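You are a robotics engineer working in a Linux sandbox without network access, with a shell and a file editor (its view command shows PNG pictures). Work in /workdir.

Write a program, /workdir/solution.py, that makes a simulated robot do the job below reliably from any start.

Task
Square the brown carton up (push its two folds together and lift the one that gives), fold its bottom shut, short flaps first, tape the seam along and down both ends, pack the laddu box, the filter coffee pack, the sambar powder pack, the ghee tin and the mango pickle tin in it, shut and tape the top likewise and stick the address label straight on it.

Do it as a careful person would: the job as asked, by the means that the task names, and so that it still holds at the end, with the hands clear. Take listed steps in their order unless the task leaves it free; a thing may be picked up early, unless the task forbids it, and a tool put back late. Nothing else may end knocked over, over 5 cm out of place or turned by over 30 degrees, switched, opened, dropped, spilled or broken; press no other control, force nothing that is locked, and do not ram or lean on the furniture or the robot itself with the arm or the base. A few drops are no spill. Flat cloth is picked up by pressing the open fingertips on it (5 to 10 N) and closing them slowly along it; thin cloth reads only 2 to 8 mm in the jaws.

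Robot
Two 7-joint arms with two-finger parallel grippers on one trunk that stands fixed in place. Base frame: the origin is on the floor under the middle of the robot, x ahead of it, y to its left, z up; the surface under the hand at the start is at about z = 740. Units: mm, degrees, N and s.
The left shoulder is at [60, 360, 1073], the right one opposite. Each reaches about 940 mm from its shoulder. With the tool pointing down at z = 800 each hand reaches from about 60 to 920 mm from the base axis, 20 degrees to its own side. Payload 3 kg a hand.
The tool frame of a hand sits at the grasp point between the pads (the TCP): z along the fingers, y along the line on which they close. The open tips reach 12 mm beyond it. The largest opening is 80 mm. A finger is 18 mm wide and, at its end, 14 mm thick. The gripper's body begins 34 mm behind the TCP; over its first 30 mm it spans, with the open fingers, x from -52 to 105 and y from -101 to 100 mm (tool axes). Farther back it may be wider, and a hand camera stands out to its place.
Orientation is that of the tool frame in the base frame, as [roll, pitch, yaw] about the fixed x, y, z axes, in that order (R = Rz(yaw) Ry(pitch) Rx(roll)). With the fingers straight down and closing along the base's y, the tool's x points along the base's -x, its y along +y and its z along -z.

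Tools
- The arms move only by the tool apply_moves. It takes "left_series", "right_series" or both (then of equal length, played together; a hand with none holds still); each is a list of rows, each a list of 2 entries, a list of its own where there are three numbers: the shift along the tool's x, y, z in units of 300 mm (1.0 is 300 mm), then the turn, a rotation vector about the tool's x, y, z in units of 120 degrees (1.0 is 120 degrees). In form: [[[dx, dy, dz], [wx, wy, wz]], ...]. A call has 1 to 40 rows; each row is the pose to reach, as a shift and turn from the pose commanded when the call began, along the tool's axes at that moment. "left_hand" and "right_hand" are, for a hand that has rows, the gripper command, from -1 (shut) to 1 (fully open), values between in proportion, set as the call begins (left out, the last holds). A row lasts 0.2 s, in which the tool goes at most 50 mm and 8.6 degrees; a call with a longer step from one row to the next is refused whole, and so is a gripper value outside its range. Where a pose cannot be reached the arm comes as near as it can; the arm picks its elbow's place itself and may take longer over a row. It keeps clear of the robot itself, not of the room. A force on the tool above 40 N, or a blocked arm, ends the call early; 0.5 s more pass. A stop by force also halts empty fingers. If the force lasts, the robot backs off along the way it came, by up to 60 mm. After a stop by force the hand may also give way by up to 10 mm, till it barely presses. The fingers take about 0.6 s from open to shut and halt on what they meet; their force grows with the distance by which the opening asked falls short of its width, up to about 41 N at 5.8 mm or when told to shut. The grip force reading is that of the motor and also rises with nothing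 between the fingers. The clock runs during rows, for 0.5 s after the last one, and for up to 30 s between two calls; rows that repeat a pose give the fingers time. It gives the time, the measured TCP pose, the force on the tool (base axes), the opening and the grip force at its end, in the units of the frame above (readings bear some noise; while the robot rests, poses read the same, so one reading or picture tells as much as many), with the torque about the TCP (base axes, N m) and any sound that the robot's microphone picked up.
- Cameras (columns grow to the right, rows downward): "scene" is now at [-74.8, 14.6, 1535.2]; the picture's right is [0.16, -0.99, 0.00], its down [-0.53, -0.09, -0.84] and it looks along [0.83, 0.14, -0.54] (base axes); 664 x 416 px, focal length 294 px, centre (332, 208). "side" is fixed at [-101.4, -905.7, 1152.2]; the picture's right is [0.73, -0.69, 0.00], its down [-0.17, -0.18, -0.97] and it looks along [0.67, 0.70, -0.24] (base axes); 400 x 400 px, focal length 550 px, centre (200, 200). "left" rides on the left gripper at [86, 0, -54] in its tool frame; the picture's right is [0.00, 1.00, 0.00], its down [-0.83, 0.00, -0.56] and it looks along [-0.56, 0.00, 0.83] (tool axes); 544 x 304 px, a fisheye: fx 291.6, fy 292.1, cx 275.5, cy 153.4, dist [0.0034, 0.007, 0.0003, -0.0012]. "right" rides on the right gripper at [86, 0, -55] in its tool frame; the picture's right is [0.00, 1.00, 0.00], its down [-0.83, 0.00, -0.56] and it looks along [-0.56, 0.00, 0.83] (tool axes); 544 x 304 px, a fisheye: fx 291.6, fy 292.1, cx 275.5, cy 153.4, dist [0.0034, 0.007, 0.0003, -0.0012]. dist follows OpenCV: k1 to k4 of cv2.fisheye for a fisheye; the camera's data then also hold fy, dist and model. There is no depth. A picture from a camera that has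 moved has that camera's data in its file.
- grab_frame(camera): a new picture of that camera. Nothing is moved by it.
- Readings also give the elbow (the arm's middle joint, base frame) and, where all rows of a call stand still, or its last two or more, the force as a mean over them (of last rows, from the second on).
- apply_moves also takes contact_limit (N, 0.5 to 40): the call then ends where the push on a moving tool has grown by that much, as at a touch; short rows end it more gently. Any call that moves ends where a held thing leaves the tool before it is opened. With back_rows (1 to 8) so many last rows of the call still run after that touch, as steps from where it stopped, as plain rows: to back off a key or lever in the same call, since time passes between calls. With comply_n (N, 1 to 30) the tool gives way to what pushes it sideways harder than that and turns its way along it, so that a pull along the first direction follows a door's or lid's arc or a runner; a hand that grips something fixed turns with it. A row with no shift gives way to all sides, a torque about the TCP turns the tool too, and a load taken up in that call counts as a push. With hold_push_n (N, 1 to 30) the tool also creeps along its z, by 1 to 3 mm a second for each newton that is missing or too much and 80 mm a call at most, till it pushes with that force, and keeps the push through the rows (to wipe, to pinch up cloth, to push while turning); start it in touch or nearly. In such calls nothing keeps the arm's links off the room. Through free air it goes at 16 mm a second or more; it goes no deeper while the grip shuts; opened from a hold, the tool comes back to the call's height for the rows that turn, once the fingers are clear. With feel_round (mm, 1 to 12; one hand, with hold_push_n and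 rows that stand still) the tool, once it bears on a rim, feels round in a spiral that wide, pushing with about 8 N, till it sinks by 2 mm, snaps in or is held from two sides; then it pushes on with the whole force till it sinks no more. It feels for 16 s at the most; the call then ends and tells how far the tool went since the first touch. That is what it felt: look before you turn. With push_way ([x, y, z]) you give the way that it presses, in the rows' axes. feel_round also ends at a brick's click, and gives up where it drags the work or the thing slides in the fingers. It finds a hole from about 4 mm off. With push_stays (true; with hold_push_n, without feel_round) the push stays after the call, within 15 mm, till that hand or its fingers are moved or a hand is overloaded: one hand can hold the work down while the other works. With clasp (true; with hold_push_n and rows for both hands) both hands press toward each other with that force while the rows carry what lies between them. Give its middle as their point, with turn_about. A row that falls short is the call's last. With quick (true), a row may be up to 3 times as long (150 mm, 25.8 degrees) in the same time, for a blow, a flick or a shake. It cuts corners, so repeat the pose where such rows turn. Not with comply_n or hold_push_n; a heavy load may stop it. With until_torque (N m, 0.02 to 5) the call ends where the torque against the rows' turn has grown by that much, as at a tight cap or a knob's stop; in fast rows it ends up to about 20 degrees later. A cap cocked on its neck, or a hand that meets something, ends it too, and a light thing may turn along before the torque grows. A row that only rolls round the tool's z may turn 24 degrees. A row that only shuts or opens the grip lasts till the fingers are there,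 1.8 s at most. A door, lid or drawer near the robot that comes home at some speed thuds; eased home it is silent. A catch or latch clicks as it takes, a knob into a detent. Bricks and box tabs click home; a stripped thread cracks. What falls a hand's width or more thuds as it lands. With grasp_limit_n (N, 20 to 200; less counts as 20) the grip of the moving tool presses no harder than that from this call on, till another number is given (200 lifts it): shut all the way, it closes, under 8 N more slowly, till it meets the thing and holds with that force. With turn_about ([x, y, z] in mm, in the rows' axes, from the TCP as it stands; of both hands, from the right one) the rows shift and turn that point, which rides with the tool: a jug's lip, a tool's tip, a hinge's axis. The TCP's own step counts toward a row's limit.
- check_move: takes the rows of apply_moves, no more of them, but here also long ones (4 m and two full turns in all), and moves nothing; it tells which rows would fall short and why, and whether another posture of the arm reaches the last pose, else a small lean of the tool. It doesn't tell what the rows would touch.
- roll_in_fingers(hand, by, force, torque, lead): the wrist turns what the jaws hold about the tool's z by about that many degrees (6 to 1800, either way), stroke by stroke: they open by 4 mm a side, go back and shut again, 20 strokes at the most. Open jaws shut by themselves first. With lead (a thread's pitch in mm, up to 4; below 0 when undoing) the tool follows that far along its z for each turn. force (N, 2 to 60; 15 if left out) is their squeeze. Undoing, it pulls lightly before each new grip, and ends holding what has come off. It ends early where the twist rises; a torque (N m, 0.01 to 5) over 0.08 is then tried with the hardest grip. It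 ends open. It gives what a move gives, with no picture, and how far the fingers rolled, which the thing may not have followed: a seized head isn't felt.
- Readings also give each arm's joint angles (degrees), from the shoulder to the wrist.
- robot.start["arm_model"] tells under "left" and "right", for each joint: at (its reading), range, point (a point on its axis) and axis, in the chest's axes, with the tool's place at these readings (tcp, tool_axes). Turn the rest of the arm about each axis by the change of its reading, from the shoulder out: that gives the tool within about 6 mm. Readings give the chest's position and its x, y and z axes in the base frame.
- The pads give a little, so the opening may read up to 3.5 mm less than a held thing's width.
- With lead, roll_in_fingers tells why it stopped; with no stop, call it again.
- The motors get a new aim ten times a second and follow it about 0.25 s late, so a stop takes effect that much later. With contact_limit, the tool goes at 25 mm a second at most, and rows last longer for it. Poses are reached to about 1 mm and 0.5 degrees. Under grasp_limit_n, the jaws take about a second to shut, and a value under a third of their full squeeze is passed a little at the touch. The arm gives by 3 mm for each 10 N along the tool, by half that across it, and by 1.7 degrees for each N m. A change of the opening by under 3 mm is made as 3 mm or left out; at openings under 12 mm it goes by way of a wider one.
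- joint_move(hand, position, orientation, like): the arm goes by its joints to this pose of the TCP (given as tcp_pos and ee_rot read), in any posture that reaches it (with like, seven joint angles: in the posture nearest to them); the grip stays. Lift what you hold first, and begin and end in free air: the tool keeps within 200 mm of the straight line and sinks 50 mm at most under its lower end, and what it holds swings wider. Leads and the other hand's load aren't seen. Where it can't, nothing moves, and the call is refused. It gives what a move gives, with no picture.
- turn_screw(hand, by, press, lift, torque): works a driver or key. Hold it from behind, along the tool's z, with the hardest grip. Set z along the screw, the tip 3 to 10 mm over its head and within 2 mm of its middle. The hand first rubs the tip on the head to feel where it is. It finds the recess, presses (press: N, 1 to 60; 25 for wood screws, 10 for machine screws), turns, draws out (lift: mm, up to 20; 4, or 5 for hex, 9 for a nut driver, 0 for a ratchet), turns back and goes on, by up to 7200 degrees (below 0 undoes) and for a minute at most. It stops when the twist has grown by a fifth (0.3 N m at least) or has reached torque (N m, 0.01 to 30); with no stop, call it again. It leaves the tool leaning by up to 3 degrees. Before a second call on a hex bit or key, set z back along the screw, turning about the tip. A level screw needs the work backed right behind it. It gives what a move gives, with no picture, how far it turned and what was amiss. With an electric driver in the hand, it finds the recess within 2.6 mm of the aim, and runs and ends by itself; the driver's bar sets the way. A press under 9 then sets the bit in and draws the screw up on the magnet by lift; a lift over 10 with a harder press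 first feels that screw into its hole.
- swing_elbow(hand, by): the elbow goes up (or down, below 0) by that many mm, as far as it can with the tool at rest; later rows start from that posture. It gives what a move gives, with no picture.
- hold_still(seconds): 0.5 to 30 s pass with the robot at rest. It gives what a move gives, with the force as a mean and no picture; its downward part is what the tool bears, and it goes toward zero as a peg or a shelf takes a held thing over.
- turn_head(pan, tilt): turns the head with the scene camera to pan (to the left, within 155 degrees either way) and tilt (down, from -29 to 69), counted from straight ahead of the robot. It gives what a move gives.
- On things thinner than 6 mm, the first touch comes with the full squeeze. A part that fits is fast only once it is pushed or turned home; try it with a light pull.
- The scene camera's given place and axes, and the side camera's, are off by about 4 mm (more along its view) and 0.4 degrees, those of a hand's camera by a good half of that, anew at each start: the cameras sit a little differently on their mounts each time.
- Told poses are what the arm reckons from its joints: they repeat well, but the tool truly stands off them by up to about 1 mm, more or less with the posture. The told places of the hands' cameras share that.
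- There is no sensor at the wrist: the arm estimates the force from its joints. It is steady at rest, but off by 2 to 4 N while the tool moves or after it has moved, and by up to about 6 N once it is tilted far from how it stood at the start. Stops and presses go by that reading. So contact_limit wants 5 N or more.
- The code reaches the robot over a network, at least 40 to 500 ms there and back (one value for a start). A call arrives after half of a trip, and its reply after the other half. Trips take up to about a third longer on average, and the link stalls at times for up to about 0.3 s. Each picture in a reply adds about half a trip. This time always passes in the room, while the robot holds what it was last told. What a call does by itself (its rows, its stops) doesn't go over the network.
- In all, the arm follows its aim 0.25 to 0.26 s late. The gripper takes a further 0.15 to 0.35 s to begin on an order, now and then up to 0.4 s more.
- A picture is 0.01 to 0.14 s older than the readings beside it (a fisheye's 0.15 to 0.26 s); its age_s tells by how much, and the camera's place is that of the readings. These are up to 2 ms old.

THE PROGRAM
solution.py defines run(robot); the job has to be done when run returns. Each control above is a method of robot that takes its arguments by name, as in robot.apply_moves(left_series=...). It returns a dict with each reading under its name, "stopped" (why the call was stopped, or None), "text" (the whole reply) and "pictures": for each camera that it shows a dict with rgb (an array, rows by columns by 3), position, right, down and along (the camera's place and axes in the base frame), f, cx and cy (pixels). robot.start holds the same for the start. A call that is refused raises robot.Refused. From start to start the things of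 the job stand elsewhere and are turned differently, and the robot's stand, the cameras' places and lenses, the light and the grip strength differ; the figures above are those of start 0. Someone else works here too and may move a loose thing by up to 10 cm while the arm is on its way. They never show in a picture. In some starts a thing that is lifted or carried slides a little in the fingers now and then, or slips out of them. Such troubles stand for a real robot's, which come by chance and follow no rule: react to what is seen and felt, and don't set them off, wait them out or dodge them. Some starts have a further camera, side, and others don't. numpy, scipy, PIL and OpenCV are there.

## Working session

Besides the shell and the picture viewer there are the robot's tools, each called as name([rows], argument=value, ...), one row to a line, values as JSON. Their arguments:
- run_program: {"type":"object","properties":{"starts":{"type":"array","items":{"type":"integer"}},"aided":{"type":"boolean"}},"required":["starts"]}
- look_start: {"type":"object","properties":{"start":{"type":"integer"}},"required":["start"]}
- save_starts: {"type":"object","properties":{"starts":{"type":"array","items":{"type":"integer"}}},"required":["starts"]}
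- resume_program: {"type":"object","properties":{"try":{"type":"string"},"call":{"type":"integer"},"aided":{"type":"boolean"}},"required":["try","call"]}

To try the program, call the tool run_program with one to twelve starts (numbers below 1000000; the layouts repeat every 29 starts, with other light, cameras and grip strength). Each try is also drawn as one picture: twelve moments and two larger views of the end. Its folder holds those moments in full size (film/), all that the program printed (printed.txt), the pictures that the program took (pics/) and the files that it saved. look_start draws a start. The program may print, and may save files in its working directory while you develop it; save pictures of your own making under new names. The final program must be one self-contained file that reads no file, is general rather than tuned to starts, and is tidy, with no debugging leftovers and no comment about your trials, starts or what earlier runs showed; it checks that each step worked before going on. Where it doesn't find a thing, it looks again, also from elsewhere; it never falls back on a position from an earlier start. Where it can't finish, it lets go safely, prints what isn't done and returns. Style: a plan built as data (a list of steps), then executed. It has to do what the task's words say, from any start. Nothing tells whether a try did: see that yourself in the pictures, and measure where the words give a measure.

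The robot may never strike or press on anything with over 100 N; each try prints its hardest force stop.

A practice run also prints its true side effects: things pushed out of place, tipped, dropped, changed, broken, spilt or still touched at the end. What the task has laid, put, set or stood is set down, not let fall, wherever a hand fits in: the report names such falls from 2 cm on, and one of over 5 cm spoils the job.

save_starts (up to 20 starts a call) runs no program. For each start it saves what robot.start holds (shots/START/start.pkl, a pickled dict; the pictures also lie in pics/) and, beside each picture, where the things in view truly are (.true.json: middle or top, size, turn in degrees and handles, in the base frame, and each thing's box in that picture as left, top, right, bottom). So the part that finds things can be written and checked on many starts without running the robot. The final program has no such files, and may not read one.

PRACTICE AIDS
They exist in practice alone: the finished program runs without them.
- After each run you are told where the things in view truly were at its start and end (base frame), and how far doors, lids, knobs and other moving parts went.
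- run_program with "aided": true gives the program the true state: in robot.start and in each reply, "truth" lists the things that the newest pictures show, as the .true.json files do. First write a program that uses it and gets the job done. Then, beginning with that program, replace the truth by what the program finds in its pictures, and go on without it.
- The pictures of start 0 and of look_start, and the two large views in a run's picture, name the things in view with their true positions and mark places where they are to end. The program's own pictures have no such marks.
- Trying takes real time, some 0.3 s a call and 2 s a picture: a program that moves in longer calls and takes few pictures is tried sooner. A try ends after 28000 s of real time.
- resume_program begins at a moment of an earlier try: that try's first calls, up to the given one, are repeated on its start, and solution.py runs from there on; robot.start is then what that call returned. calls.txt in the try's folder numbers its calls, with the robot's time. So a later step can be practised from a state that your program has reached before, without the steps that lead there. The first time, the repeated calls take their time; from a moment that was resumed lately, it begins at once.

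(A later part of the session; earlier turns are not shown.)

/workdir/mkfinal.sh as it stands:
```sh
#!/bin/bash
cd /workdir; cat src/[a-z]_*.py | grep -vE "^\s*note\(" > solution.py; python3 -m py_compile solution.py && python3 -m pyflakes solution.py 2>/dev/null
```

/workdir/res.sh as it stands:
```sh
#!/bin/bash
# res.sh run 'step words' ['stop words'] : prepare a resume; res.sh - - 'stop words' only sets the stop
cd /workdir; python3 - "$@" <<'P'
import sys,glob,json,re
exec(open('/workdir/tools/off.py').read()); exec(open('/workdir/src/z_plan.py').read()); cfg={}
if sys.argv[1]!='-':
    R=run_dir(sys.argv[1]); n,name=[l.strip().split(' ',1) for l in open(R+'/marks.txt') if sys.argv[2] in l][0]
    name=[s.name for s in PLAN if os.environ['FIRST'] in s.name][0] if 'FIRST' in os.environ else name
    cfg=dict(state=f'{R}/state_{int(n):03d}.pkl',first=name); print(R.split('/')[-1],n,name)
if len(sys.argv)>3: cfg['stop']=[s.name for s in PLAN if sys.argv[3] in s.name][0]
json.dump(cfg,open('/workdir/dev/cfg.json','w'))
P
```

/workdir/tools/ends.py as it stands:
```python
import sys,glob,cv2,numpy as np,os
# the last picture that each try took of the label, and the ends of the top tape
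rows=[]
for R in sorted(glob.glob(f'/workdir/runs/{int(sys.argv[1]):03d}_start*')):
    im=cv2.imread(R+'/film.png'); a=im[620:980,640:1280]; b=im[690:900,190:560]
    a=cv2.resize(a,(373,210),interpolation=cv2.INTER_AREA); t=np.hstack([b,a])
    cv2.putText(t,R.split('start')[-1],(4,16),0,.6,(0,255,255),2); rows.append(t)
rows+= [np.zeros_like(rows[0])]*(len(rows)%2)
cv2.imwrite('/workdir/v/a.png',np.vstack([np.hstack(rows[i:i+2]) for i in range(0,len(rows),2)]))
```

resume_program(try="139_start2041", call=94, aided=true)

```text
start 2041: the program ran to its end; ended at 389 s after 71 calls; force stops 0; side effects: none; picture: runs/144_start2041/film.png
truly, at the start (base frame, mm): brown carton middle [711.0, -82.0, 742.0], turned -100.0 degrees; laddu box middle [632.0, 244.0, 757.0], turned -22.0 degrees; brown carton inside top [667.0, -75.0, 818.0], turned -100.0 degrees; filter coffee pack middle [650.0, 126.0, 758.0], turned 24.0 degrees; sambar powder pack middle [850.0, 185.0, 755.0], turned -13.0 degrees; ghee tin middle [764.0, 86.0, 760.0], turned -91.0 degrees; mango pickle tin middle [842.0, 85.0, 760.0], turned -111.0 degrees; address label middle [929.0, -324.0, 815.0], turned -76.0 degrees; brown carton back bottom flap middle [598.0, -215.0, 751.0], turned to 0.0 degrees (shut 90.0, open 0.0); brown carton right bottom flap middle [596.0, -250.0, 744.0], turned to -0.0 degrees (shut 90.0, open 0.0); brown carton back wall middle [686.0, -230.0, 751.0], turned to 178.0 degrees (shut 90.0, open 0.0); brown carton right wall middle [680.0, -265.0, 744.0], turned to 2.0 degrees (shut 90.0, open 0.0); brown carton front bottom flap middle [624.0, -67.0, 742.0], turned to 0.0 degrees (shut 90.0, open 0.0); brown carton left bottom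 flap middle [634.0, -33.0, 748.0], turned to 0.0 degrees (shut 90.0, open 0.0); brown carton back top flap middle [773.0, -245.0, 751.0], turned to 0.0 degrees (shut 90.0, open 0.0); brown carton right top flap middle [763.0, -279.0, 744.0], turned to -0.0 degrees (shut 90.0, open 0.0)
truly, at the end (base frame, mm): brown carton middle [582.0, -181.0, 866.0], turned -94.0 degrees; laddu box middle [632.0, 244.0, 757.0], turned -22.0 degrees; brown carton inside top [659.0, -186.0, 911.0], turned -94.0 degrees; filter coffee pack middle [650.0, 126.0, 758.0], turned 24.0 degrees; sambar powder pack middle [850.0, 185.0, 755.0], turned -13.0 degrees; ghee tin middle [764.0, 86.0, 760.0], turned -91.0 degrees; mango pickle tin middle [842.0, 85.0, 760.0], turned -111.0 degrees; address label middle [929.0, -324.0, 815.0], turned -76.0 degrees; brown carton right bottom flap middle [655.0, -260.0, 913.0], turned to 90.0 degrees (shut 90.0, open 0.0); brown carton front bottom flap middle [621.0, -183.0, 917.0], turned to 90.3 degrees (shut 90.0, open 0.0); brown carton right wall middle [652.0, -298.0, 866.0], turned to 89.5 degrees (shut 90.0, open 0.0); brown carton back bottom flap middle [698.0, -189.0, 917.0], turned to 90.3 degrees (shut 90.0, open 0.0); brown carton left bottom flap middle [664.0, -113.0, 913.0], turned to 90.0 degrees (shut 90.0, open 0.0); brown carton back wall middle [736.0, -192.0, 866.0], turned to 90.5 degrees (shut 90.0, open 0.0); brown carton left wall middle [666.0, -75.0, 866.0], turned to 89.5 degrees (shut 90.0, open 0.0); brown carton right top flap middle [652.0, -298.0, 782.0], turned to -0.0 degrees (shut 90.0, open 0.0)
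truly, parts that move: brown carton back bottom flap turns from 90 (shut) to 0 (open) degrees: 0 at the start, 0 to 90.3 on the way, 90.3 at the end; brown carton right bottom flap turns from 90 (shut) to 0 (open) degrees: -0 at the start, -0 to 90 on the way, 90 at the end; brown carton back wall turns from 90 (shut) to 0 (open) degrees: 178 at the start, 90.3 to 178 on the way, 90.5 at the end; brown carton right wall turns from 90 (shut) to 0 (open) degrees: 2 at the start, 2 to 89.5 on the way, 89.5 at the end; brown carton front bottom flap turns from 90 (shut) to 0 (open) degrees: 0 at the start, 0 to 90.3 on the way, 90.3 at the end; brown carton left bottom flap turns from 90 (shut) to 0 (open) degrees: 0 at the start, 0 to 90 on the way, 90 at the end; brown carton back top flap turns from 90 (shut) to 0 (open) degrees: 0 at the start, 0 to 0.3 on the way, 0.3 at the end; brown carton right top flap turns from 90 (shut) to 0 (open) degrees: -0 at the start, -0 to -0 on the way, -0 at the end
```

```bash
cd /workdir && grep -E "handle|!!|RESULT|tape |see " runs/144_start2041/log.txt | cut -c1-200; cp -r src dev/src_144; ./res.sh -; ./mkfinal.sh; python3 tools/lint.py; md5sum solution.py; wc -l solution.py; python3 tools/ends.py 139
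```

```text
   handle 0.29044117647058826
!! the tape gun has shifted in the fingers
   see UPTURNED_SHUT [657,-185] -3.8  m0.83 s1.00 err[-1.   0.4] 0.2 
   see UPTURNED_SHUT [657,-183] -3.7  m0.99 s0.72 err[-3.5  1.8] 0.3 
   see TAPE_GUN [745,-531] 0.4  m0.87 s1.00  
   see UPTURNED_SHUT [657,-186] -3.8  m0.96 s1.00 err[-1.6  0.6] 0.2 
   tape [44 37 41 38 40 41 42 40 37 43 44 48 54 58 53 48 47 44 41 37 31 34 38 32 34 37 33]
   tape [74 73 78 85 77 88 85]
   tape [103 103 101 101  98 100  96]
RESULT True
unused def run
undefined []
f12bc92537ecd28c02cb6222e2408288  solution.py
1760 solution.py
```

View /workdir/v/a.png

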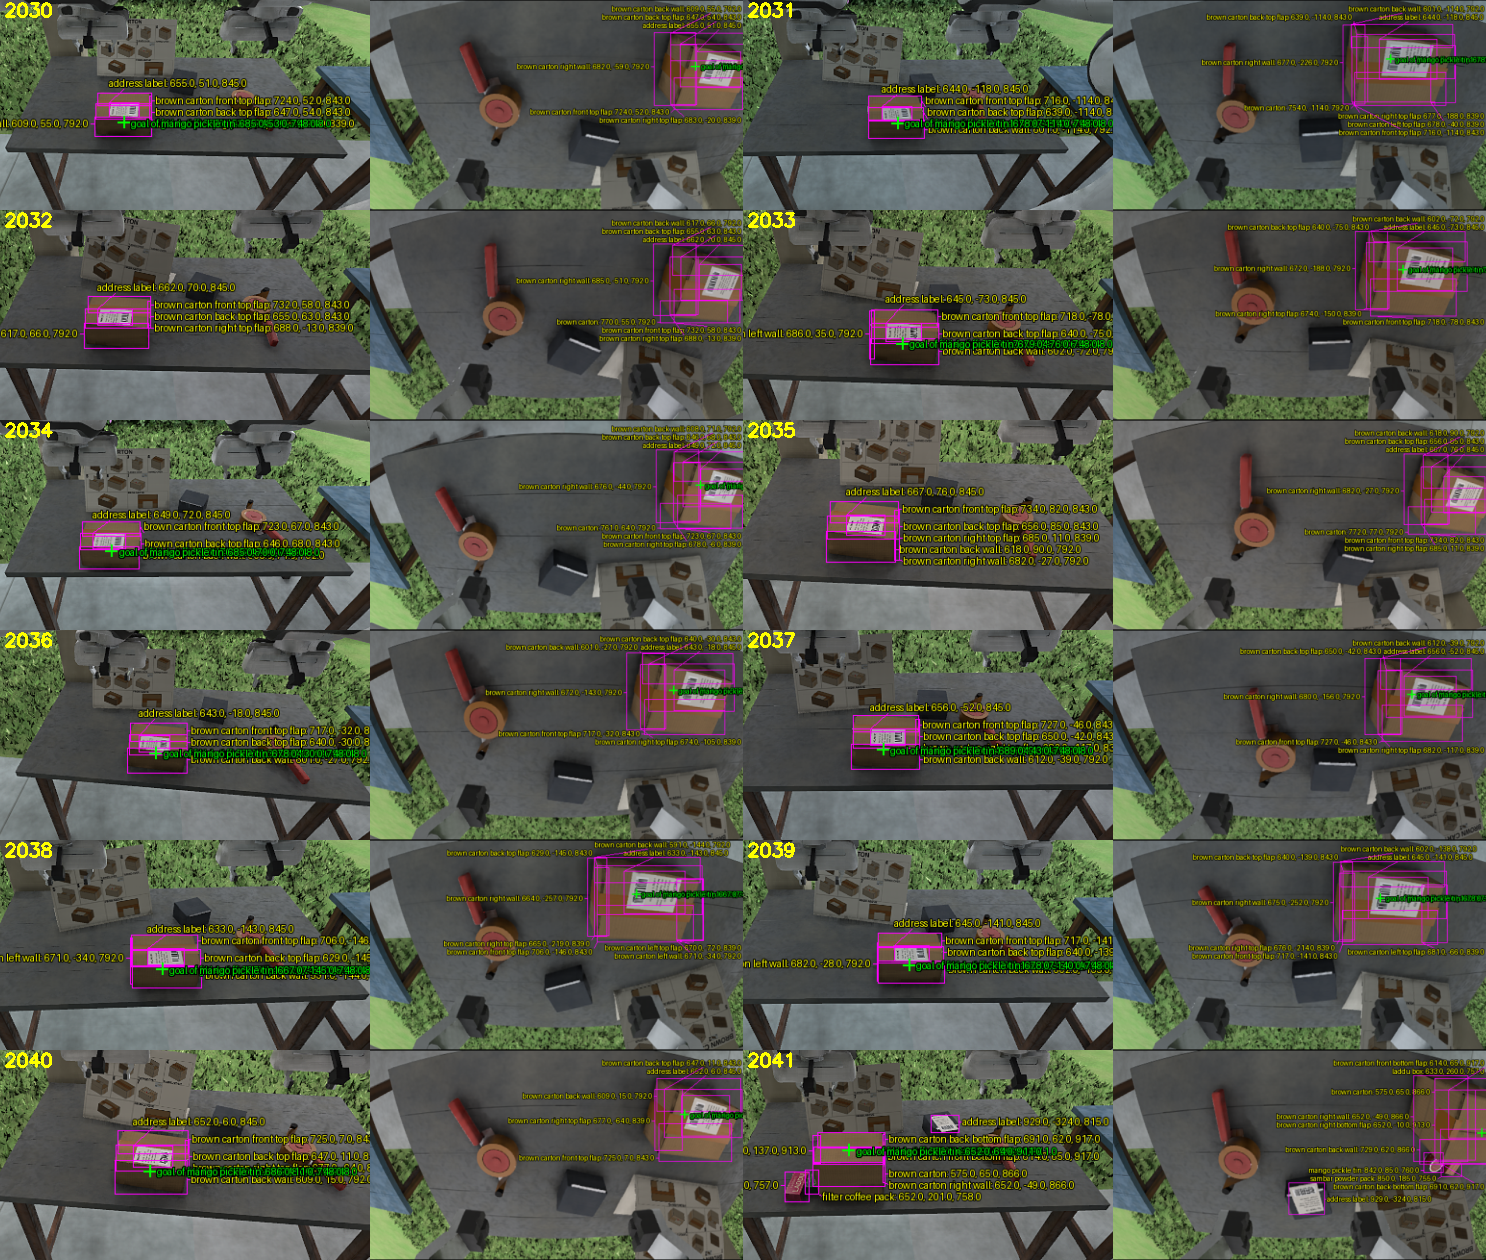

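run_program(starts=[2042,2043,2044,2045,2059,2060,2061,2062,2063,2064,2065,2066])

```text
start 2042: the program ran to its end; ended at 1343 s after 595 calls; force stops 0; side effects: none; picture: runs/145_start2042/film.png
truly, at the start (base frame, mm): brown carton middle [729.0, -115.0, 742.0], turned -104.0 degrees; laddu box middle [624.0, 279.0, 757.0], turned -32.0 degrees; brown carton inside top [686.0, -104.0, 818.0], turned -104.0 degrees; filter coffee pack middle [612.0, 155.0, 758.0], turned -26.0 degrees; sambar powder pack middle [771.0, 253.0, 755.0], turned -9.0 degrees; ghee tin middle [762.0, 81.0, 760.0], turned -83.0 degrees; mango pickle tin middle [854.0, 137.0, 760.0], turned -76.0 degrees; address label middle [891.0, -285.0, 815.0], turned -95.0 degrees; brown carton back bottom flap middle [606.0, -239.0, 751.0], turned to 0.0 degrees (shut 90.0, open 0.0); brown carton right bottom flap middle [601.0, -274.0, 744.0], turned to -0.0 degrees (shut 90.0, open 0.0); brown carton back wall middle [692.0, -260.0, 751.0], turned to 178.0 degrees (shut 90.0, open 0.0); brown carton right wall middle [684.0, -295.0, 744.0], turned to 2.0 degrees (shut 90.0, open 0.0); brown carton front bottom flap middle [643.0, -93.0, 742.0], turned to 0.0 degrees (shut 90.0, open 0.0); brown carton left bottom flap middle [655.0, -60.0, 748.0], turned to 0.0 degrees (shut 90.0, open 0.0); brown carton back top flap middle [779.0, -282.0, 751.0], turned to 0.0 degrees (shut 90.0, open 0.0); brown carton right top flap middle [766.0, -315.0, 744.0], turned to -0.0 degrees (shut 90.0, open 0.0)
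truly, at the end (base frame, mm): brown carton middle [761.0, -88.0, 792.0], turned -94.0 degrees; laddu box middle [688.0, -127.0, 765.0], turned -3.0 degrees; brown carton inside top [685.0, -83.0, 748.0], turned -94.0 degrees; filter coffee pack middle [697.0, -43.0, 765.0], turned -5.0 degrees; sambar powder pack middle [696.0, -45.0, 798.0], turned -4.0 degrees; ghee tin middle [659.0, -122.0, 802.0], turned -68.0 degrees; mango pickle tin middle [716.0, -125.0, 802.0], turned -68.0 degrees; address label middle [653.0, -88.0, 845.0], turned -4.0 degrees; brown carton left top flap middle [691.0, -10.0, 839.0], turned to 89.8 degrees (shut 90.0, open 0.0); brown carton right top flap middle [679.0, -157.0, 839.0], turned to 89.8 degrees (shut 90.0, open 0.0); brown carton back top flap middle [646.0, -81.0, 843.0], turned to 90.2 degrees (shut 90.0, open 0.0); brown carton left wall middle [693.0, 28.0, 792.0], turned to 89.4 degrees (shut 90.0, open 0.0); brown carton right wall middle [676.0, -195.0, 792.0], turned to 89.4 degrees (shut 90.0, open 0.0); brown carton front top flap middle [723.0, -85.0, 843.0], turned to 90.1 degrees (shut 90.0, open 0.0); brown carton back wall middle [608.0, -78.0, 792.0], turned to 90.6 degrees (shut 90.0, open 0.0); brown carton left bottom flap middle [691.0, -10.0, 745.0], turned to 89.7 degrees (shut 90.0, open 0.0)
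truly, parts that move: brown carton back bottom flap turns from 90 (shut) to 0 (open) degrees: 0 at the start, 0 to 90.3 on the way, 90 at the end; brown carton right bottom flap turns from 90 (shut) to 0 (open) degrees: -0 at the start, -0.1 to 137.8 on the way, 89.7 at the end; brown carton back wall turns from 90 (shut) to 0 (open) degrees: 178 at the start, 45 to 178 on the way, 90.6 at the end; brown carton right wall turns from 90 (shut) to 0 (open) degrees: 2 at the start, 2 to 135 on the way, 89.4 at the end; brown carton front bottom flap turns from 90 (shut) to 0 (open) degrees: 0 at the start, 0 to 90.3 on the way, 90 at the end; brown carton left bottom flap turns from 90 (shut) to 0 (open) degrees: 0 at the start, 0 to 137.1 on the way, 89.7 at the end; brown carton back top flap turns from 90 (shut) to 0 (open) degrees: 0 at the start, -100.4 to 90.2 on the way, 90.2 at the end; brown carton right top flap turns from 90 (shut) to 0 (open) degrees: -0 at the start, -104.1 to 101.6 on the way, 89.8 at the end
Trouble in 'pack the laddu box': the fingers do not get round the laddu box
Trouble in 'pack the laddu box': the arm stopped: stopped in row 5 (left hand): the held thing left the tool; the commanded pose is now the measured one
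Trouble in 'pack the laddu box': the arm stopped: stopped in row 6 (left hand): the held thing left the tool; the commanded pose is now the measured one
Trouble in 'tape the top': the arm stopped: stopped in row 14 (right hand): the held thing left the tool; the commanded pose is now the measured one
Trouble in 'tape the top': the arm stopped: stopped in row 6 (right hand): the held thing left the tool; the commanded pose is now the measured one
The carton is packed, taped and labelled.

start 2043: the program ran to its end; ended at 1256 s after 496 calls; force stops 0; side effects: none; picture: runs/145_start2043/film.png
truly, at the start (base frame, mm): brown carton middle [650.0, -264.0, 742.0], turned -65.0 degrees; laddu box middle [649.0, 26.0, 757.0], turned 18.0 degrees; brown carton inside top [610.0, -284.0, 818.0], turned -65.0 degrees; filter coffee pack middle [606.0, -88.0, 758.0], turned -13.0 degrees; sambar powder pack middle [790.0, 79.0, 755.0], turned -3.0 degrees; ghee tin middle [768.0, -72.0, 760.0], turned -116.0 degrees; mango pickle tin middle [887.0, -29.0, 760.0], turned -111.0 degrees; address label middle [914.0, -451.0, 815.0], turned -103.0 degrees; brown carton back bottom flap middle [634.0, -438.0, 751.0], turned to 0.0 degrees (shut 90.0, open 0.0); brown carton right bottom flap middle [653.0, -468.0, 744.0], turned to -0.0 degrees (shut 90.0, open 0.0); brown carton front bottom flap middle [570.0, -303.0, 742.0], turned to 0.0 degrees (shut 90.0, open 0.0); brown carton left bottom flap middle [558.0, -269.0, 748.0], turned to 0.0 degrees (shut 90.0, open 0.0); brown carton back wall middle [714.0, -400.0, 751.0], turned to 178.0 degrees (shut 90.0, open 0.0); brown carton left wall middle [635.0, -233.0, 748.0], turned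 to 2.0 degrees (shut 90.0, open 0.0); brown carton back top flap middle [794.0, -362.0, 751.0], turned to 0.0 degrees (shut 90.0, open 0.0); brown carton front top flap middle [730.0, -226.0, 742.0], turned to 0.0 degrees (shut 90.0, open 0.0)
truly, at the end (base frame, mm): brown carton middle [754.0, -142.0, 792.0], turned -93.0 degrees; laddu box middle [684.0, -184.0, 765.0], turned -2.0 degrees; brown carton inside top [678.0, -138.0, 748.0], turned -93.0 degrees; filter coffee pack middle [687.0, -98.0, 765.0], turned -3.0 degrees; sambar powder pack middle [688.0, -100.0, 798.0], turned -2.0 degrees; ghee tin middle [653.0, -178.0, 802.0], turned -95.0 degrees; mango pickle tin middle [711.0, -181.0, 802.0], turned -87.0 degrees; address label middle [646.0, -142.0, 845.0], turned -3.0 degrees; brown carton right top flap middle [672.0, -213.0, 839.0], turned to 89.9 degrees (shut 90.0, open 0.0); brown carton back top flap middle [639.0, -139.0, 843.0], turned to 90.2 degrees (shut 90.0, open 0.0); brown carton right wall middle [671.0, -251.0, 792.0], turned to 88.6 degrees (shut 90.0, open 0.0); brown carton left top flap middle [682.0, -66.0, 839.0], turned to 89.9 degrees (shut 90.0, open 0.0); brown carton front top flap middle [716.0, -140.0, 843.0], turned to 90.2 degrees (shut 90.0, open 0.0); brown carton left wall middle [684.0, -28.0, 792.0], turned to 88.6 degrees (shut 90.0, open 0.0); brown carton back wall middle [601.0, -137.0, 792.0], turned to 91.4 degrees (shut 90.0, open 0.0); brown carton right bottom flap middle [672.0, -213.0, 745.0], turned to 89.7 degrees (shut 90.0, open 0.0)
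truly, parts that move: brown carton back bottom flap turns from 90 (shut) to 0 (open) degrees: 0 at the start, -0.1 to 90.3 on the way, 90 at the end; brown carton right bottom flap turns from 90 (shut) to 0 (open) degrees: -0 at the start, -0.1 to 137.9 on the way, 89.7 at the end; brown carton front bottom flap turns from 90 (shut) to 0 (open) degrees: 0 at the start, 0 to 90.3 on the way, 90 at the end; brown carton left bottom flap turns from 90 (shut) to 0 (open) degrees: 0 at the start, 0 to 135.9 on the way, 89.7 at the end; brown carton back wall turns from 90 (shut) to 0 (open) degrees: 178 at the start, 45 to 178 on the way, 91.4 at the end; brown carton left wall turns from 90 (shut) to 0 (open) degrees: 2 at the start, 2 to 135 on the way, 88.6 at the end; brown carton back top flap turns from 90 (shut) to 0 (open) degrees: 0 at the start, -100.6 to 90.3 on the way, 90.2 at the end; brown carton front top flap turns from 90 (shut) to 0 (open) degrees: 0 at the start, -101 to 90.3 on the way, 90.2 at the end
Trouble in 'pack the ghee tin': the arm stopped: stopped in row 6 (left hand): the held thing left the tool; the commanded pose is now the measured one
The carton is packed, taped and labelled.

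start 2044: the program ran to its end; ended at 1139 s after 472 calls; force stops 2, the hardest at 40 N; side effects: none; picture: runs/145_start2044/film.png
truly, at the start (base frame, mm): brown carton middle [657.0, -81.0, 742.0], turned -74.0 degrees; laddu box middle [638.0, 294.0, 757.0], turned 16.0 degrees; brown carton inside top [614.0, -94.0, 818.0], turned -74.0 degrees; filter coffee pack middle [636.0, 133.0, 758.0], turned -25.0 degrees; sambar powder pack middle [809.0, 205.0, 755.0], turned -28.0 degrees; ghee tin middle [756.0, 110.0, 760.0], turned -92.0 degrees; mango pickle tin middle [830.0, 88.0, 760.0], turned -93.0 degrees; address label middle [946.0, -286.0, 815.0], turned -92.0 degrees; brown carton back bottom flap middle [612.0, -250.0, 751.0], turned to 0.0 degrees (shut 90.0, open 0.0); brown carton right bottom flap middle [626.0, -283.0, 744.0], turned to -0.0 degrees (shut 90.0, open 0.0); brown carton front bottom flap middle [571.0, -106.0, 742.0], turned to 0.0 degrees (shut 90.0, open 0.0); brown carton left bottom flap middle [565.0, -71.0, 748.0], turned to 0.0 degrees (shut 90.0, open 0.0); brown carton back wall middle [698.0, -226.0, 751.0], turned to 178.0 degrees (shut 90.0, open 0.0); brown carton left wall middle [647.0, -48.0, 748.0], turned to 2.0 degrees (shut 90.0, open 0.0); brown carton left top flap middle [729.0, -24.0, 748.0], turned to 0.0 degrees (shut 90.0, open 0.0); brown carton back top flap middle [783.0, -201.0, 751.0], turned to 0.0 degrees (shut 90.0, open 0.0)
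truly, at the end (base frame, mm): brown carton middle [765.0, -91.0, 792.0], turned -96.0 degrees; laddu box middle [693.0, -127.0, 765.0], turned -5.0 degrees; brown carton inside top [689.0, -83.0, 748.0], turned -96.0 degrees; filter coffee pack middle [703.0, -42.0, 765.0], turned -5.0 degrees; sambar powder pack middle [704.0, -45.0, 798.0], turned -5.0 degrees; ghee tin middle [663.0, -120.0, 802.0], turned -83.0 degrees; mango pickle tin middle [722.0, -126.0, 802.0], turned -85.0 degrees; address label middle [656.0, -87.0, 845.0], turned -6.0 degrees; brown carton left top flap middle [697.0, -11.0, 839.0], turned to 89.7 degrees (shut 90.0, open 0.0); brown carton right top flap middle [680.0, -157.0, 839.0], turned to 89.7 degrees (shut 90.0, open 0.0); brown carton back top flap middle [650.0, -82.0, 843.0], turned to 90.0 degrees (shut 90.0, open 0.0); brown carton left wall middle [700.0, 27.0, 792.0], turned to 88.8 degrees (shut 90.0, open 0.0); brown carton right wall middle [677.0, -195.0, 792.0], turned to 88.8 degrees (shut 90.0, open 0.0); brown carton front top flap middle [727.0, -87.0, 843.0], turned to 90.0 degrees (shut 90.0, open 0.0); brown carton back wall middle [612.0, -78.0, 792.0], turned to 91.2 degrees (shut 90.0, open 0.0); brown carton left bottom flap middle [697.0, -11.0, 745.0], turned to 89.7 degrees (shut 90.0, open 0.0)
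truly, parts that move: brown carton back bottom flap turns from 90 (shut) to 0 (open) degrees: 0 at the start, 0 to 90.3 on the way, 90 at the end; brown carton right bottom flap turns from 90 (shut) to 0 (open) degrees: -0 at the start, -0.1 to 133.8 on the way, 89.7 at the end; brown carton front bottom flap turns from 90 (shut) to 0 (open) degrees: 0 at the start, 0 to 90.3 on the way, 90 at the end; brown carton left bottom flap turns from 90 (shut) to 0 (open) degrees: 0 at the start, 0 to 139.8 on the way, 89.7 at the end; brown carton back wall turns from 90 (shut) to 0 (open) degrees: 178 at the start, 45 to 178 on the way, 91.2 at the end; brown carton left wall turns from 90 (shut) to 0 (open) degrees: 2 at the start, 2 to 135 on the way, 88.8 at the end; brown carton left top flap turns from 90 (shut) to 0 (open) degrees: 0 at the start, -103.2 to 101.4 on the way, 89.7 at the end; brown carton back top flap turns from 90 (shut) to 0 (open) degrees: 0 at the start, -101.2 to 90 on the way, 90 at the end
Trouble in 'pack the filter coffee pack': the arm stopped: stopped in row 4 (left hand): the held thing left the tool; the commanded pose is now the measured one
Trouble in 'pack the filter coffee pack': the filter coffee pack is not square in the jaws
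Trouble in 'pack the mango pickle tin': the arm stopped: stopped in row 4 (left hand): the held thing left the tool; the commanded pose is now the measured one
The carton is packed, taped and labelled.

start 2045: the program ran to its end; ended at 887 s after 403 calls; force stops 0; side effects: none; picture: runs/145_start2045/film.png
truly, at the start (base frame, mm): brown carton middle [715.0, -65.0, 742.0], turned -90.0 degrees; laddu box middle [630.0, 240.0, 757.0], turned 2.0 degrees; brown carton inside top [670.0, -65.0, 818.0], turned -90.0 degrees; filter coffee pack middle [630.0, 130.0, 758.0], turned 2.0 degrees; sambar powder pack middle [775.0, 240.0, 755.0], turned 2.0 degrees; ghee tin middle [755.0, 135.0, 760.0], turned -90.0 degrees; mango pickle tin middle [850.0, 135.0, 760.0], turned -90.0 degrees; address label middle [920.0, -310.0, 815.0], turned -90.0 degrees; brown carton back bottom flap middle [626.0, -215.0, 751.0], turned to 0.0 degrees (shut 90.0, open 0.0); brown carton right bottom flap middle [630.0, -250.0, 744.0], turned to -0.0 degrees (shut 90.0, open 0.0); brown carton left bottom flap middle [630.0, -30.0, 748.0], turned to 0.0 degrees (shut 90.0, open 0.0); brown carton back wall middle [715.0, -215.0, 751.0], turned to 178.0 degrees (shut 90.0, open 0.0); brown carton left wall middle [715.0, -30.0, 748.0], turned to 2.0 degrees (shut 90.0, open 0.0); brown carton right wall middle [715.0, -251.0, 744.0], turned to 2.0 degrees (shut 90.0, open 0.0); brown carton front bottom flap middle [626.0, -65.0, 742.0], turned to 0.0 degrees (shut 90.0, open 0.0); brown carton left top flap middle [800.0, -30.0, 748.0], turned to 0.0 degrees (shut 90.0, open 0.0)
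truly, at the end (base frame, mm): brown carton middle [751.0, -133.0, 792.0], turned -94.0 degrees; laddu box middle [680.0, -175.0, 765.0], turned -3.0 degrees; brown carton inside top [674.0, -129.0, 748.0], turned -94.0 degrees; filter coffee pack middle [683.0, -90.0, 765.0], turned -2.0 degrees; sambar powder pack middle [685.0, -93.0, 798.0], turned -3.0 degrees; ghee tin middle [647.0, -172.0, 802.0], turned -79.0 degrees; mango pickle tin middle [705.0, -172.0, 802.0], turned -82.0 degrees; address label middle [641.0, -125.0, 845.0], turned -3.0 degrees; brown carton right top flap middle [668.0, -205.0, 839.0], turned to 89.9 degrees (shut 90.0, open 0.0); brown carton left top flap middle [680.0, -58.0, 839.0], turned to 89.9 degrees (shut 90.0, open 0.0); brown carton back top flap middle [635.0, -131.0, 843.0], turned to 90.2 degrees (shut 90.0, open 0.0); brown carton right wall middle [667.0, -243.0, 792.0], turned to 88.0 degrees (shut 90.0, open 0.0); brown carton front top flap middle [712.0, -131.0, 843.0], turned to 90.2 degrees (shut 90.0, open 0.0); brown carton left wall middle [681.0, -19.0, 792.0], turned to 88.0 degrees (shut 90.0, open 0.0); brown carton back wall middle [597.0, -129.0, 792.0], turned to 92.0 degrees (shut 90.0, open 0.0); brown carton right bottom flap middle [668.0, -205.0, 745.0], turned to 89.7 degrees (shut 90.0, open 0.0)
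truly, parts that move: brown carton back bottom flap turns from 90 (shut) to 0 (open) degrees: 0 at the start, 0 to 90.3 on the way, 90 at the end; brown carton right bottom flap turns from 90 (shut) to 0 (open) degrees: -0 at the start, -0.1 to 136.9 on the way, 89.7 at the end; brown carton left bottom flap turns from 90 (shut) to 0 (open) degrees: 0 at the start, 0 to 139.2 on the way, 89.7 at the end; brown carton back wall turns from 90 (shut) to 0 (open) degrees: 178 at the start, 45 to 178 on the way, 92 at the end; brown carton left wall turns from 90 (shut) to 0 (open) degrees: 2 at the start, 2 to 135 on the way, 88 at the end; brown carton right wall turns from 90 (shut) to 0 (open) degrees: 2 at the start, 2 to 135 on the way, 88 at the end; brown carton front bottom flap turns from 90 (shut) to 0 (open) degrees: 0 at the start, -0.1 to 90.3 on the way, 90 at the end; brown carton left top flap turns from 90 (shut) to 0 (open) degrees: 0 at the start, -104.2 to 102.9 on the way, 89.9 at the end
Trouble in 'tape the bottom': the arm stopped: stopped in row 39 (right hand): the held thing left the tool; the commanded pose is now the measured one
The carton is packed, taped and labelled.

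start 2059: the program ran to its end; ended at 967 s after 414 calls; force stops 0; side effects: none; picture: runs/145_start2059/film.png
truly, at the start (base frame, mm): brown carton middle [691.0, -83.0, 742.0], turned -103.0 degrees; laddu box middle [622.0, 234.0, 757.0], turned 3.0 degrees; brown carton inside top [648.0, -73.0, 818.0], turned -103.0 degrees; filter coffee pack middle [640.0, 135.0, 758.0], turned -11.0 degrees; sambar powder pack middle [863.0, 216.0, 755.0], turned 23.0 degrees; ghee tin middle [741.0, 135.0, 760.0], turned -68.0 degrees; mango pickle tin middle [884.0, 97.0, 760.0], turned -103.0 degrees; address label middle [912.0, -229.0, 815.0], turned -107.0 degrees; brown carton back bottom flap middle [572.0, -210.0, 751.0], turned to 0.0 degrees (shut 90.0, open 0.0); brown carton back wall middle [659.0, -229.0, 751.0], turned to 178.0 degrees (shut 90.0, open 0.0); brown carton front bottom flap middle [605.0, -64.0, 742.0], turned to 0.0 degrees (shut 90.0, open 0.0); brown carton left bottom flap middle [616.0, -30.0, 748.0], turned to 0.0 degrees (shut 90.0, open 0.0); brown carton back top flap middle [745.0, -249.0, 751.0], turned to 0.0 degrees (shut 90.0, open 0.0); brown carton left wall middle [699.0, -49.0, 748.0], turned to 2.0 degrees (shut 90.0, open 0.0); brown carton front top flap middle [778.0, -103.0, 742.0], turned to 0.0 degrees (shut 90.0, open 0.0); brown carton left top flap middle [782.0, -68.0, 748.0], turned to 0.0 degrees (shut 90.0, open 0.0)
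truly, at the end (base frame, mm): brown carton middle [760.0, 46.0, 792.0], turned -94.0 degrees; laddu box middle [685.0, 3.0, 765.0], turned -3.0 degrees; brown carton inside top [683.0, 52.0, 748.0], turned -94.0 degrees; filter coffee pack middle [691.0, 86.0, 765.0], turned -3.0 degrees; sambar powder pack middle [691.0, 90.0, 798.0], turned -3.0 degrees; ghee tin middle [657.0, 5.0, 802.0], turned -57.0 degrees; mango pickle tin middle [714.0, 6.0, 802.0], turned -93.0 degrees; address label middle [645.0, 45.0, 845.0], turned -4.0 degrees; brown carton back top flap middle [644.0, 50.0, 843.0], turned to 90.2 degrees (shut 90.0, open 0.0); brown carton left top flap middle [689.0, 123.0, 839.0], turned to 89.9 degrees (shut 90.0, open 0.0); brown carton front top flap middle [722.0, 49.0, 843.0], turned to 90.2 degrees (shut 90.0, open 0.0); brown carton right top flap middle [677.0, -24.0, 839.0], turned to 89.9 degrees (shut 90.0, open 0.0); brown carton back wall middle [606.0, 53.0, 792.0], turned to 91.6 degrees (shut 90.0, open 0.0); brown carton left wall middle [691.0, 161.0, 792.0], turned to 88.4 degrees (shut 90.0, open 0.0); brown carton right wall middle [675.0, -62.0, 792.0], turned to 88.4 degrees (shut 90.0, open 0.0); brown carton left bottom flap middle [689.0, 123.0, 745.0], turned to 89.7 degrees (shut 90.0, open 0.0)
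truly, parts that move: brown carton back bottom flap turns from 90 (shut) to 0 (open) degrees: 0 at the start, 0 to 90.3 on the way, 90 at the end; brown carton back wall turns from 90 (shut) to 0 (open) degrees: 178 at the start, 45 to 178 on the way, 91.6 at the end; brown carton front bottom flap turns from 90 (shut) to 0 (open) degrees: 0 at the start, 0 to 90.4 on the way, 90 at the end; brown carton left bottom flap turns from 90 (shut) to 0 (open) degrees: 0 at the start, 0 to 136.3 on the way, 89.7 at the end; brown carton back top flap turns from 90 (shut) to 0 (open) degrees: 0 at the start, -100.8 to 90.3 on the way, 90.2 at the end; brown carton left wall turns from 90 (shut) to 0 (open) degrees: 2 at the start, 2 to 135 on the way, 88.4 at the end; brown carton front top flap turns from 90 (shut) to 0 (open) degrees: 0 at the start, -102.1 to 90.3 on the way, 90.2 at the end; brown carton left top flap turns from 90 (shut) to 0 (open) degrees: 0 at the start, -103.7 to 101.7 on the way, 89.9 at the end
The carton is packed, taped and labelled.

start 2060: the program ran to its end; ended at 967 s after 382 calls; force stops 0; side effects: none; picture: runs/145_start2060/film.png
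truly, at the start (base frame, mm): brown carton middle [692.0, -106.0, 742.0], turned -77.0 degrees; laddu box middle [633.0, 288.0, 757.0], turned 5.0 degrees; brown carton inside top [649.0, -116.0, 818.0], turned -77.0 degrees; filter coffee pack middle [658.0, 123.0, 758.0], turned -9.0 degrees; sambar powder pack middle [823.0, 266.0, 755.0], turned -9.0 degrees; ghee tin middle [758.0, 144.0, 760.0], turned -66.0 degrees; mango pickle tin middle [868.0, 174.0, 760.0], turned -81.0 degrees; address label middle [894.0, -286.0, 815.0], turned -86.0 degrees; brown carton back bottom flap middle [638.0, -272.0, 751.0], turned to 0.0 degrees (shut 90.0, open 0.0); brown carton right bottom flap middle [650.0, -305.0, 744.0], turned to -0.0 degrees (shut 90.0, open 0.0); brown carton front bottom flap middle [606.0, -125.0, 742.0], turned to 0.0 degrees (shut 90.0, open 0.0); brown carton left bottom flap middle [602.0, -90.0, 748.0], turned to 0.0 degrees (shut 90.0, open 0.0); brown carton back wall middle [725.0, -252.0, 751.0], turned to 178.0 degrees (shut 90.0, open 0.0); brown carton right wall middle [733.0, -287.0, 744.0], turned to 2.0 degrees (shut 90.0, open 0.0); brown carton left wall middle [685.0, -72.0, 748.0], turned to 2.0 degrees (shut 90.0, open 0.0); brown carton back top flap middle [812.0, -233.0, 751.0], turned to 0.0 degrees (shut 90.0, open 0.0)
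truly, at the end (base frame, mm): brown carton middle [756.0, -106.0, 792.0], turned -90.0 degrees; laddu box middle [690.0, -150.0, 765.0], turned 0.0 degrees; brown carton inside top [680.0, -107.0, 748.0], turned -90.0 degrees; filter coffee pack middle [689.0, -64.0, 765.0], turned 1.0 degrees; sambar powder pack middle [688.0, -66.0, 798.0], turned 1.0 degrees; ghee tin middle [658.0, -147.0, 802.0], turned -57.0 degrees; mango pickle tin middle [716.0, -147.0, 802.0], turned -74.0 degrees; address label middle [653.0, -107.0, 845.0], turned 2.0 degrees; brown carton right top flap middle [680.0, -181.0, 839.0], turned to 89.7 degrees (shut 90.0, open 0.0); brown carton left top flap middle [679.0, -34.0, 839.0], turned to 89.7 degrees (shut 90.0, open 0.0); brown carton right wall middle [680.0, -219.0, 792.0], turned to 89.5 degrees (shut 90.0, open 0.0); brown carton back top flap middle [641.0, -108.0, 843.0], turned to 90.1 degrees (shut 90.0, open 0.0); brown carton left wall middle [679.0, 5.0, 792.0], turned to 89.5 degrees (shut 90.0, open 0.0); brown carton front top flap middle [718.0, -107.0, 843.0], turned to 90.0 degrees (shut 90.0, open 0.0); brown carton back wall middle [603.0, -108.0, 792.0], turned to 90.5 degrees (shut 90.0, open 0.0); brown carton right bottom flap middle [680.0, -181.0, 745.0], turned to 89.7 degrees (shut 90.0, open 0.0)
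truly, parts that move: brown carton back bottom flap turns from 90 (shut) to 0 (open) degrees: 0 at the start, -0.2 to 90.3 on the way, 90 at the end; brown carton right bottom flap turns from 90 (shut) to 0 (open) degrees: -0 at the start, -0.1 to 143.6 on the way, 89.7 at the end; brown carton front bottom flap turns from 90 (shut) to 0 (open) degrees: 0 at the start, 0 to 90.3 on the way, 90 at the end; brown carton left bottom flap turns from 90 (shut) to 0 (open) degrees: 0 at the start, 0 to 129 on the way, 89.7 at the end; brown carton back wall turns from 90 (shut) to 0 (open) degrees: 178 at the start, 45 to 178 on the way, 90.5 at the end; brown carton right wall turns from 90 (shut) to 0 (open) degrees: 2 at the start, 2 to 135 on the way, 89.5 at the end; brown carton left wall turns from 90 (shut) to 0 (open) degrees: 2 at the start, 2 to 135 on the way, 89.5 at the end; brown carton back top flap turns from 90 (shut) to 0 (open) degrees: 0 at the start, -100.7 to 90.1 on the way, 90.1 at the end
The carton is packed, taped and labelled.

start 2061: the program ran to its end; ended at 963 s after 448 calls; force stops 1, the hardest at 40 N; side effects: none; picture: runs/145_start2061/film.png
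truly, at the start (base frame, mm): brown carton middle [678.0, -86.0, 742.0], turned -83.0 degrees; laddu box middle [645.0, 296.0, 757.0], turned 11.0 degrees; brown carton inside top [634.0, -91.0, 818.0], turned -83.0 degrees; filter coffee pack middle [660.0, 121.0, 758.0], turned -2.0 degrees; sambar powder pack middle [839.0, 240.0, 755.0], turned -23.0 degrees; ghee tin middle [753.0, 148.0, 760.0], turned -94.0 degrees; mango pickle tin middle [843.0, 135.0, 760.0], turned -89.0 degrees; address label middle [901.0, -281.0, 815.0], turned -118.0 degrees; brown carton back bottom flap middle [608.0, -245.0, 751.0], turned to 0.0 degrees (shut 90.0, open 0.0); brown carton back wall middle [696.0, -234.0, 751.0], turned to 178.0 degrees (shut 90.0, open 0.0); brown carton front bottom flap middle [590.0, -96.0, 742.0], turned to 0.0 degrees (shut 90.0, open 0.0); brown carton left bottom flap middle [590.0, -61.0, 748.0], turned to 0.0 degrees (shut 90.0, open 0.0); brown carton back top flap middle [784.0, -224.0, 751.0], turned to 0.0 degrees (shut 90.0, open 0.0); brown carton left wall middle [674.0, -51.0, 748.0], turned to 2.0 degrees (shut 90.0, open 0.0); brown carton front top flap middle [766.0, -75.0, 742.0], turned to 0.0 degrees (shut 90.0, open 0.0); brown carton left top flap middle [758.0, -41.0, 748.0], turned to 0.0 degrees (shut 90.0, open 0.0)
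truly, at the end (base frame, mm): brown carton middle [770.0, 58.0, 792.0], turned -95.0 degrees; laddu box middle [698.0, 15.0, 765.0], turned -5.0 degrees; filter coffee pack middle [706.0, 104.0, 765.0], turned -4.0 degrees; sambar powder pack middle [707.0, 101.0, 798.0], turned -5.0 degrees; ghee tin middle [665.0, 27.0, 802.0], turned -86.0 degrees; mango pickle tin middle [725.0, 20.0, 802.0], turned -83.0 degrees; address label middle [659.0, 66.0, 845.0], turned -5.0 degrees; brown carton back top flap middle [655.0, 66.0, 843.0], turned to 90.0 degrees (shut 90.0, open 0.0); brown carton left top flap middle [700.0, 137.0, 839.0], turned to 89.7 degrees (shut 90.0, open 0.0); brown carton front top flap middle [732.0, 61.0, 843.0], turned to 90.0 degrees (shut 90.0, open 0.0); brown carton right top flap middle [686.0, -10.0, 839.0], turned to 89.7 degrees (shut 90.0, open 0.0); brown carton back wall middle [617.0, 70.0, 792.0], turned to 90.8 degrees (shut 90.0, open 0.0); brown carton left wall middle [703.0, 175.0, 792.0], turned to 89.2 degrees (shut 90.0, open 0.0); brown carton right wall middle [683.0, -48.0, 792.0], turned to 89.2 degrees (shut 90.0, open 0.0); brown carton left bottom flap middle [700.0, 137.0, 745.0], turned to 89.7 degrees (shut 90.0, open 0.0); brown carton back bottom flap middle [655.0, 66.0, 742.0], turned to 90.0 degrees (shut 90.0, open 0.0)
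truly, parts that move: brown carton back bottom flap turns from 90 (shut) to 0 (open) degrees: 0 at the start, 0 to 90.3 on the way, 90 at the end; brown carton back wall turns from 90 (shut) to 0 (open) degrees: 178 at the start, 45 to 178 on the way, 90.8 at the end; brown carton front bottom flap turns from 90 (shut) to 0 (open) degrees: 0 at the start, 0 to 90.3 on the way, 90 at the end; brown carton left bottom flap turns from 90 (shut) to 0 (open) degrees: 0 at the start, 0 to 140.1 on the way, 89.7 at the end; brown carton back top flap turns from 90 (shut) to 0 (open) degrees: 0 at the start, -101 to 90.1 on the way, 90 at the end; brown carton left wall turns from 90 (shut) to 0 (open) degrees: 2 at the start, 2 to 135 on the way, 89.2 at the end; brown carton front top flap turns from 90 (shut) to 0 (open) degrees: 0 at the start, -101.7 to 90.1 on the way, 90 at the end; brown carton left top flap turns from 90 (shut) to 0 (open) degrees: 0 at the start, -103.6 to 101.7 on the way, 89.7 at the end
Trouble in 'pack the sambar powder pack': the sambar powder pack is not square in the jaws
Trouble in 'tape the top': the arm stopped: stopped in row 2 (right hand): the force on the tool passed its limit at 40 N (the readings are from after the stop); the commanded pose is now the measured one
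The carton is packed, taped and labelled.

start 2062: the program ran to its end; ended at 1007 s after 415 calls; force stops 0; side effects: none; picture: runs/145_start2062/film.png
truly, at the start (base frame, mm): brown carton middle [735.0, -113.0, 742.0], turned -123.0 degrees; laddu box middle [655.0, 303.0, 757.0], turned 23.0 degrees; brown carton inside top [698.0, -88.0, 818.0], turned -123.0 degrees; filter coffee pack middle [652.0, 180.0, 758.0], turned -22.0 degrees; sambar powder pack middle [797.0, 273.0, 755.0], turned -3.0 degrees; ghee tin middle [795.0, 98.0, 760.0], turned -91.0 degrees; mango pickle tin middle [866.0, 195.0, 760.0], turned -87.0 degrees; address label middle [897.0, -261.0, 815.0], turned -88.0 degrees; brown carton right bottom flap middle [563.0, -221.0, 744.0], turned to -0.0 degrees (shut 90.0, open 0.0); brown carton back wall middle [653.0, -238.0, 751.0], turned to 178.0 degrees (shut 90.0, open 0.0); brown carton back bottom flap middle [579.0, -190.0, 751.0], turned to 0.0 degrees (shut 90.0, open 0.0); brown carton back top flap middle [727.0, -287.0, 751.0], turned to 0.0 degrees (shut 90.0, open 0.0); brown carton front bottom flap middle [661.0, -64.0, 742.0], turned to 0.0 degrees (shut 90.0, open 0.0); red tape gun middle [747.0, -472.0, 769.0], turned 3.0 degrees; brown carton left wall middle [754.0, -83.0, 748.0], turned to 2.0 degrees (shut 90.0, open 0.0); brown carton front top flap middle [809.0, -161.0, 742.0], turned to 0.0 degrees (shut 90.0, open 0.0)
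truly, at the end (base frame, mm): brown carton middle [759.0, -78.0, 792.0], turned -94.0 degrees; laddu box middle [684.0, -117.0, 765.0], turned -4.0 degrees; brown carton inside top [682.0, -72.0, 748.0], turned -94.0 degrees; filter coffee pack middle [690.0, -31.0, 765.0], turned -5.0 degrees; sambar powder pack middle [689.0, -33.0, 798.0], turned -5.0 degrees; ghee tin middle [653.0, -110.0, 802.0], turned -84.0 degrees; mango pickle tin middle [710.0, -114.0, 802.0], turned -85.0 degrees; address label middle [649.0, -67.0, 845.0], turned -5.0 degrees; brown carton left top flap middle [688.0, 1.0, 839.0], turned to 89.9 degrees (shut 90.0, open 0.0); brown carton back top flap middle [643.0, -71.0, 843.0], turned to 90.2 degrees (shut 90.0, open 0.0); brown carton right top flap middle [676.0, -146.0, 839.0], turned to 89.9 degrees (shut 90.0, open 0.0); brown carton left wall middle [690.0, 39.0, 792.0], turned to 89.5 degrees (shut 90.0, open 0.0); brown carton front top flap middle [720.0, -75.0, 843.0], turned to 90.2 degrees (shut 90.0, open 0.0); brown carton right wall middle [673.0, -184.0, 792.0], turned to 89.5 degrees (shut 90.0, open 0.0); brown carton back wall middle [605.0, -68.0, 792.0], turned to 90.5 degrees (shut 90.0, open 0.0); red tape gun middle [736.0, -471.0, 769.0], turned 3.0 degrees
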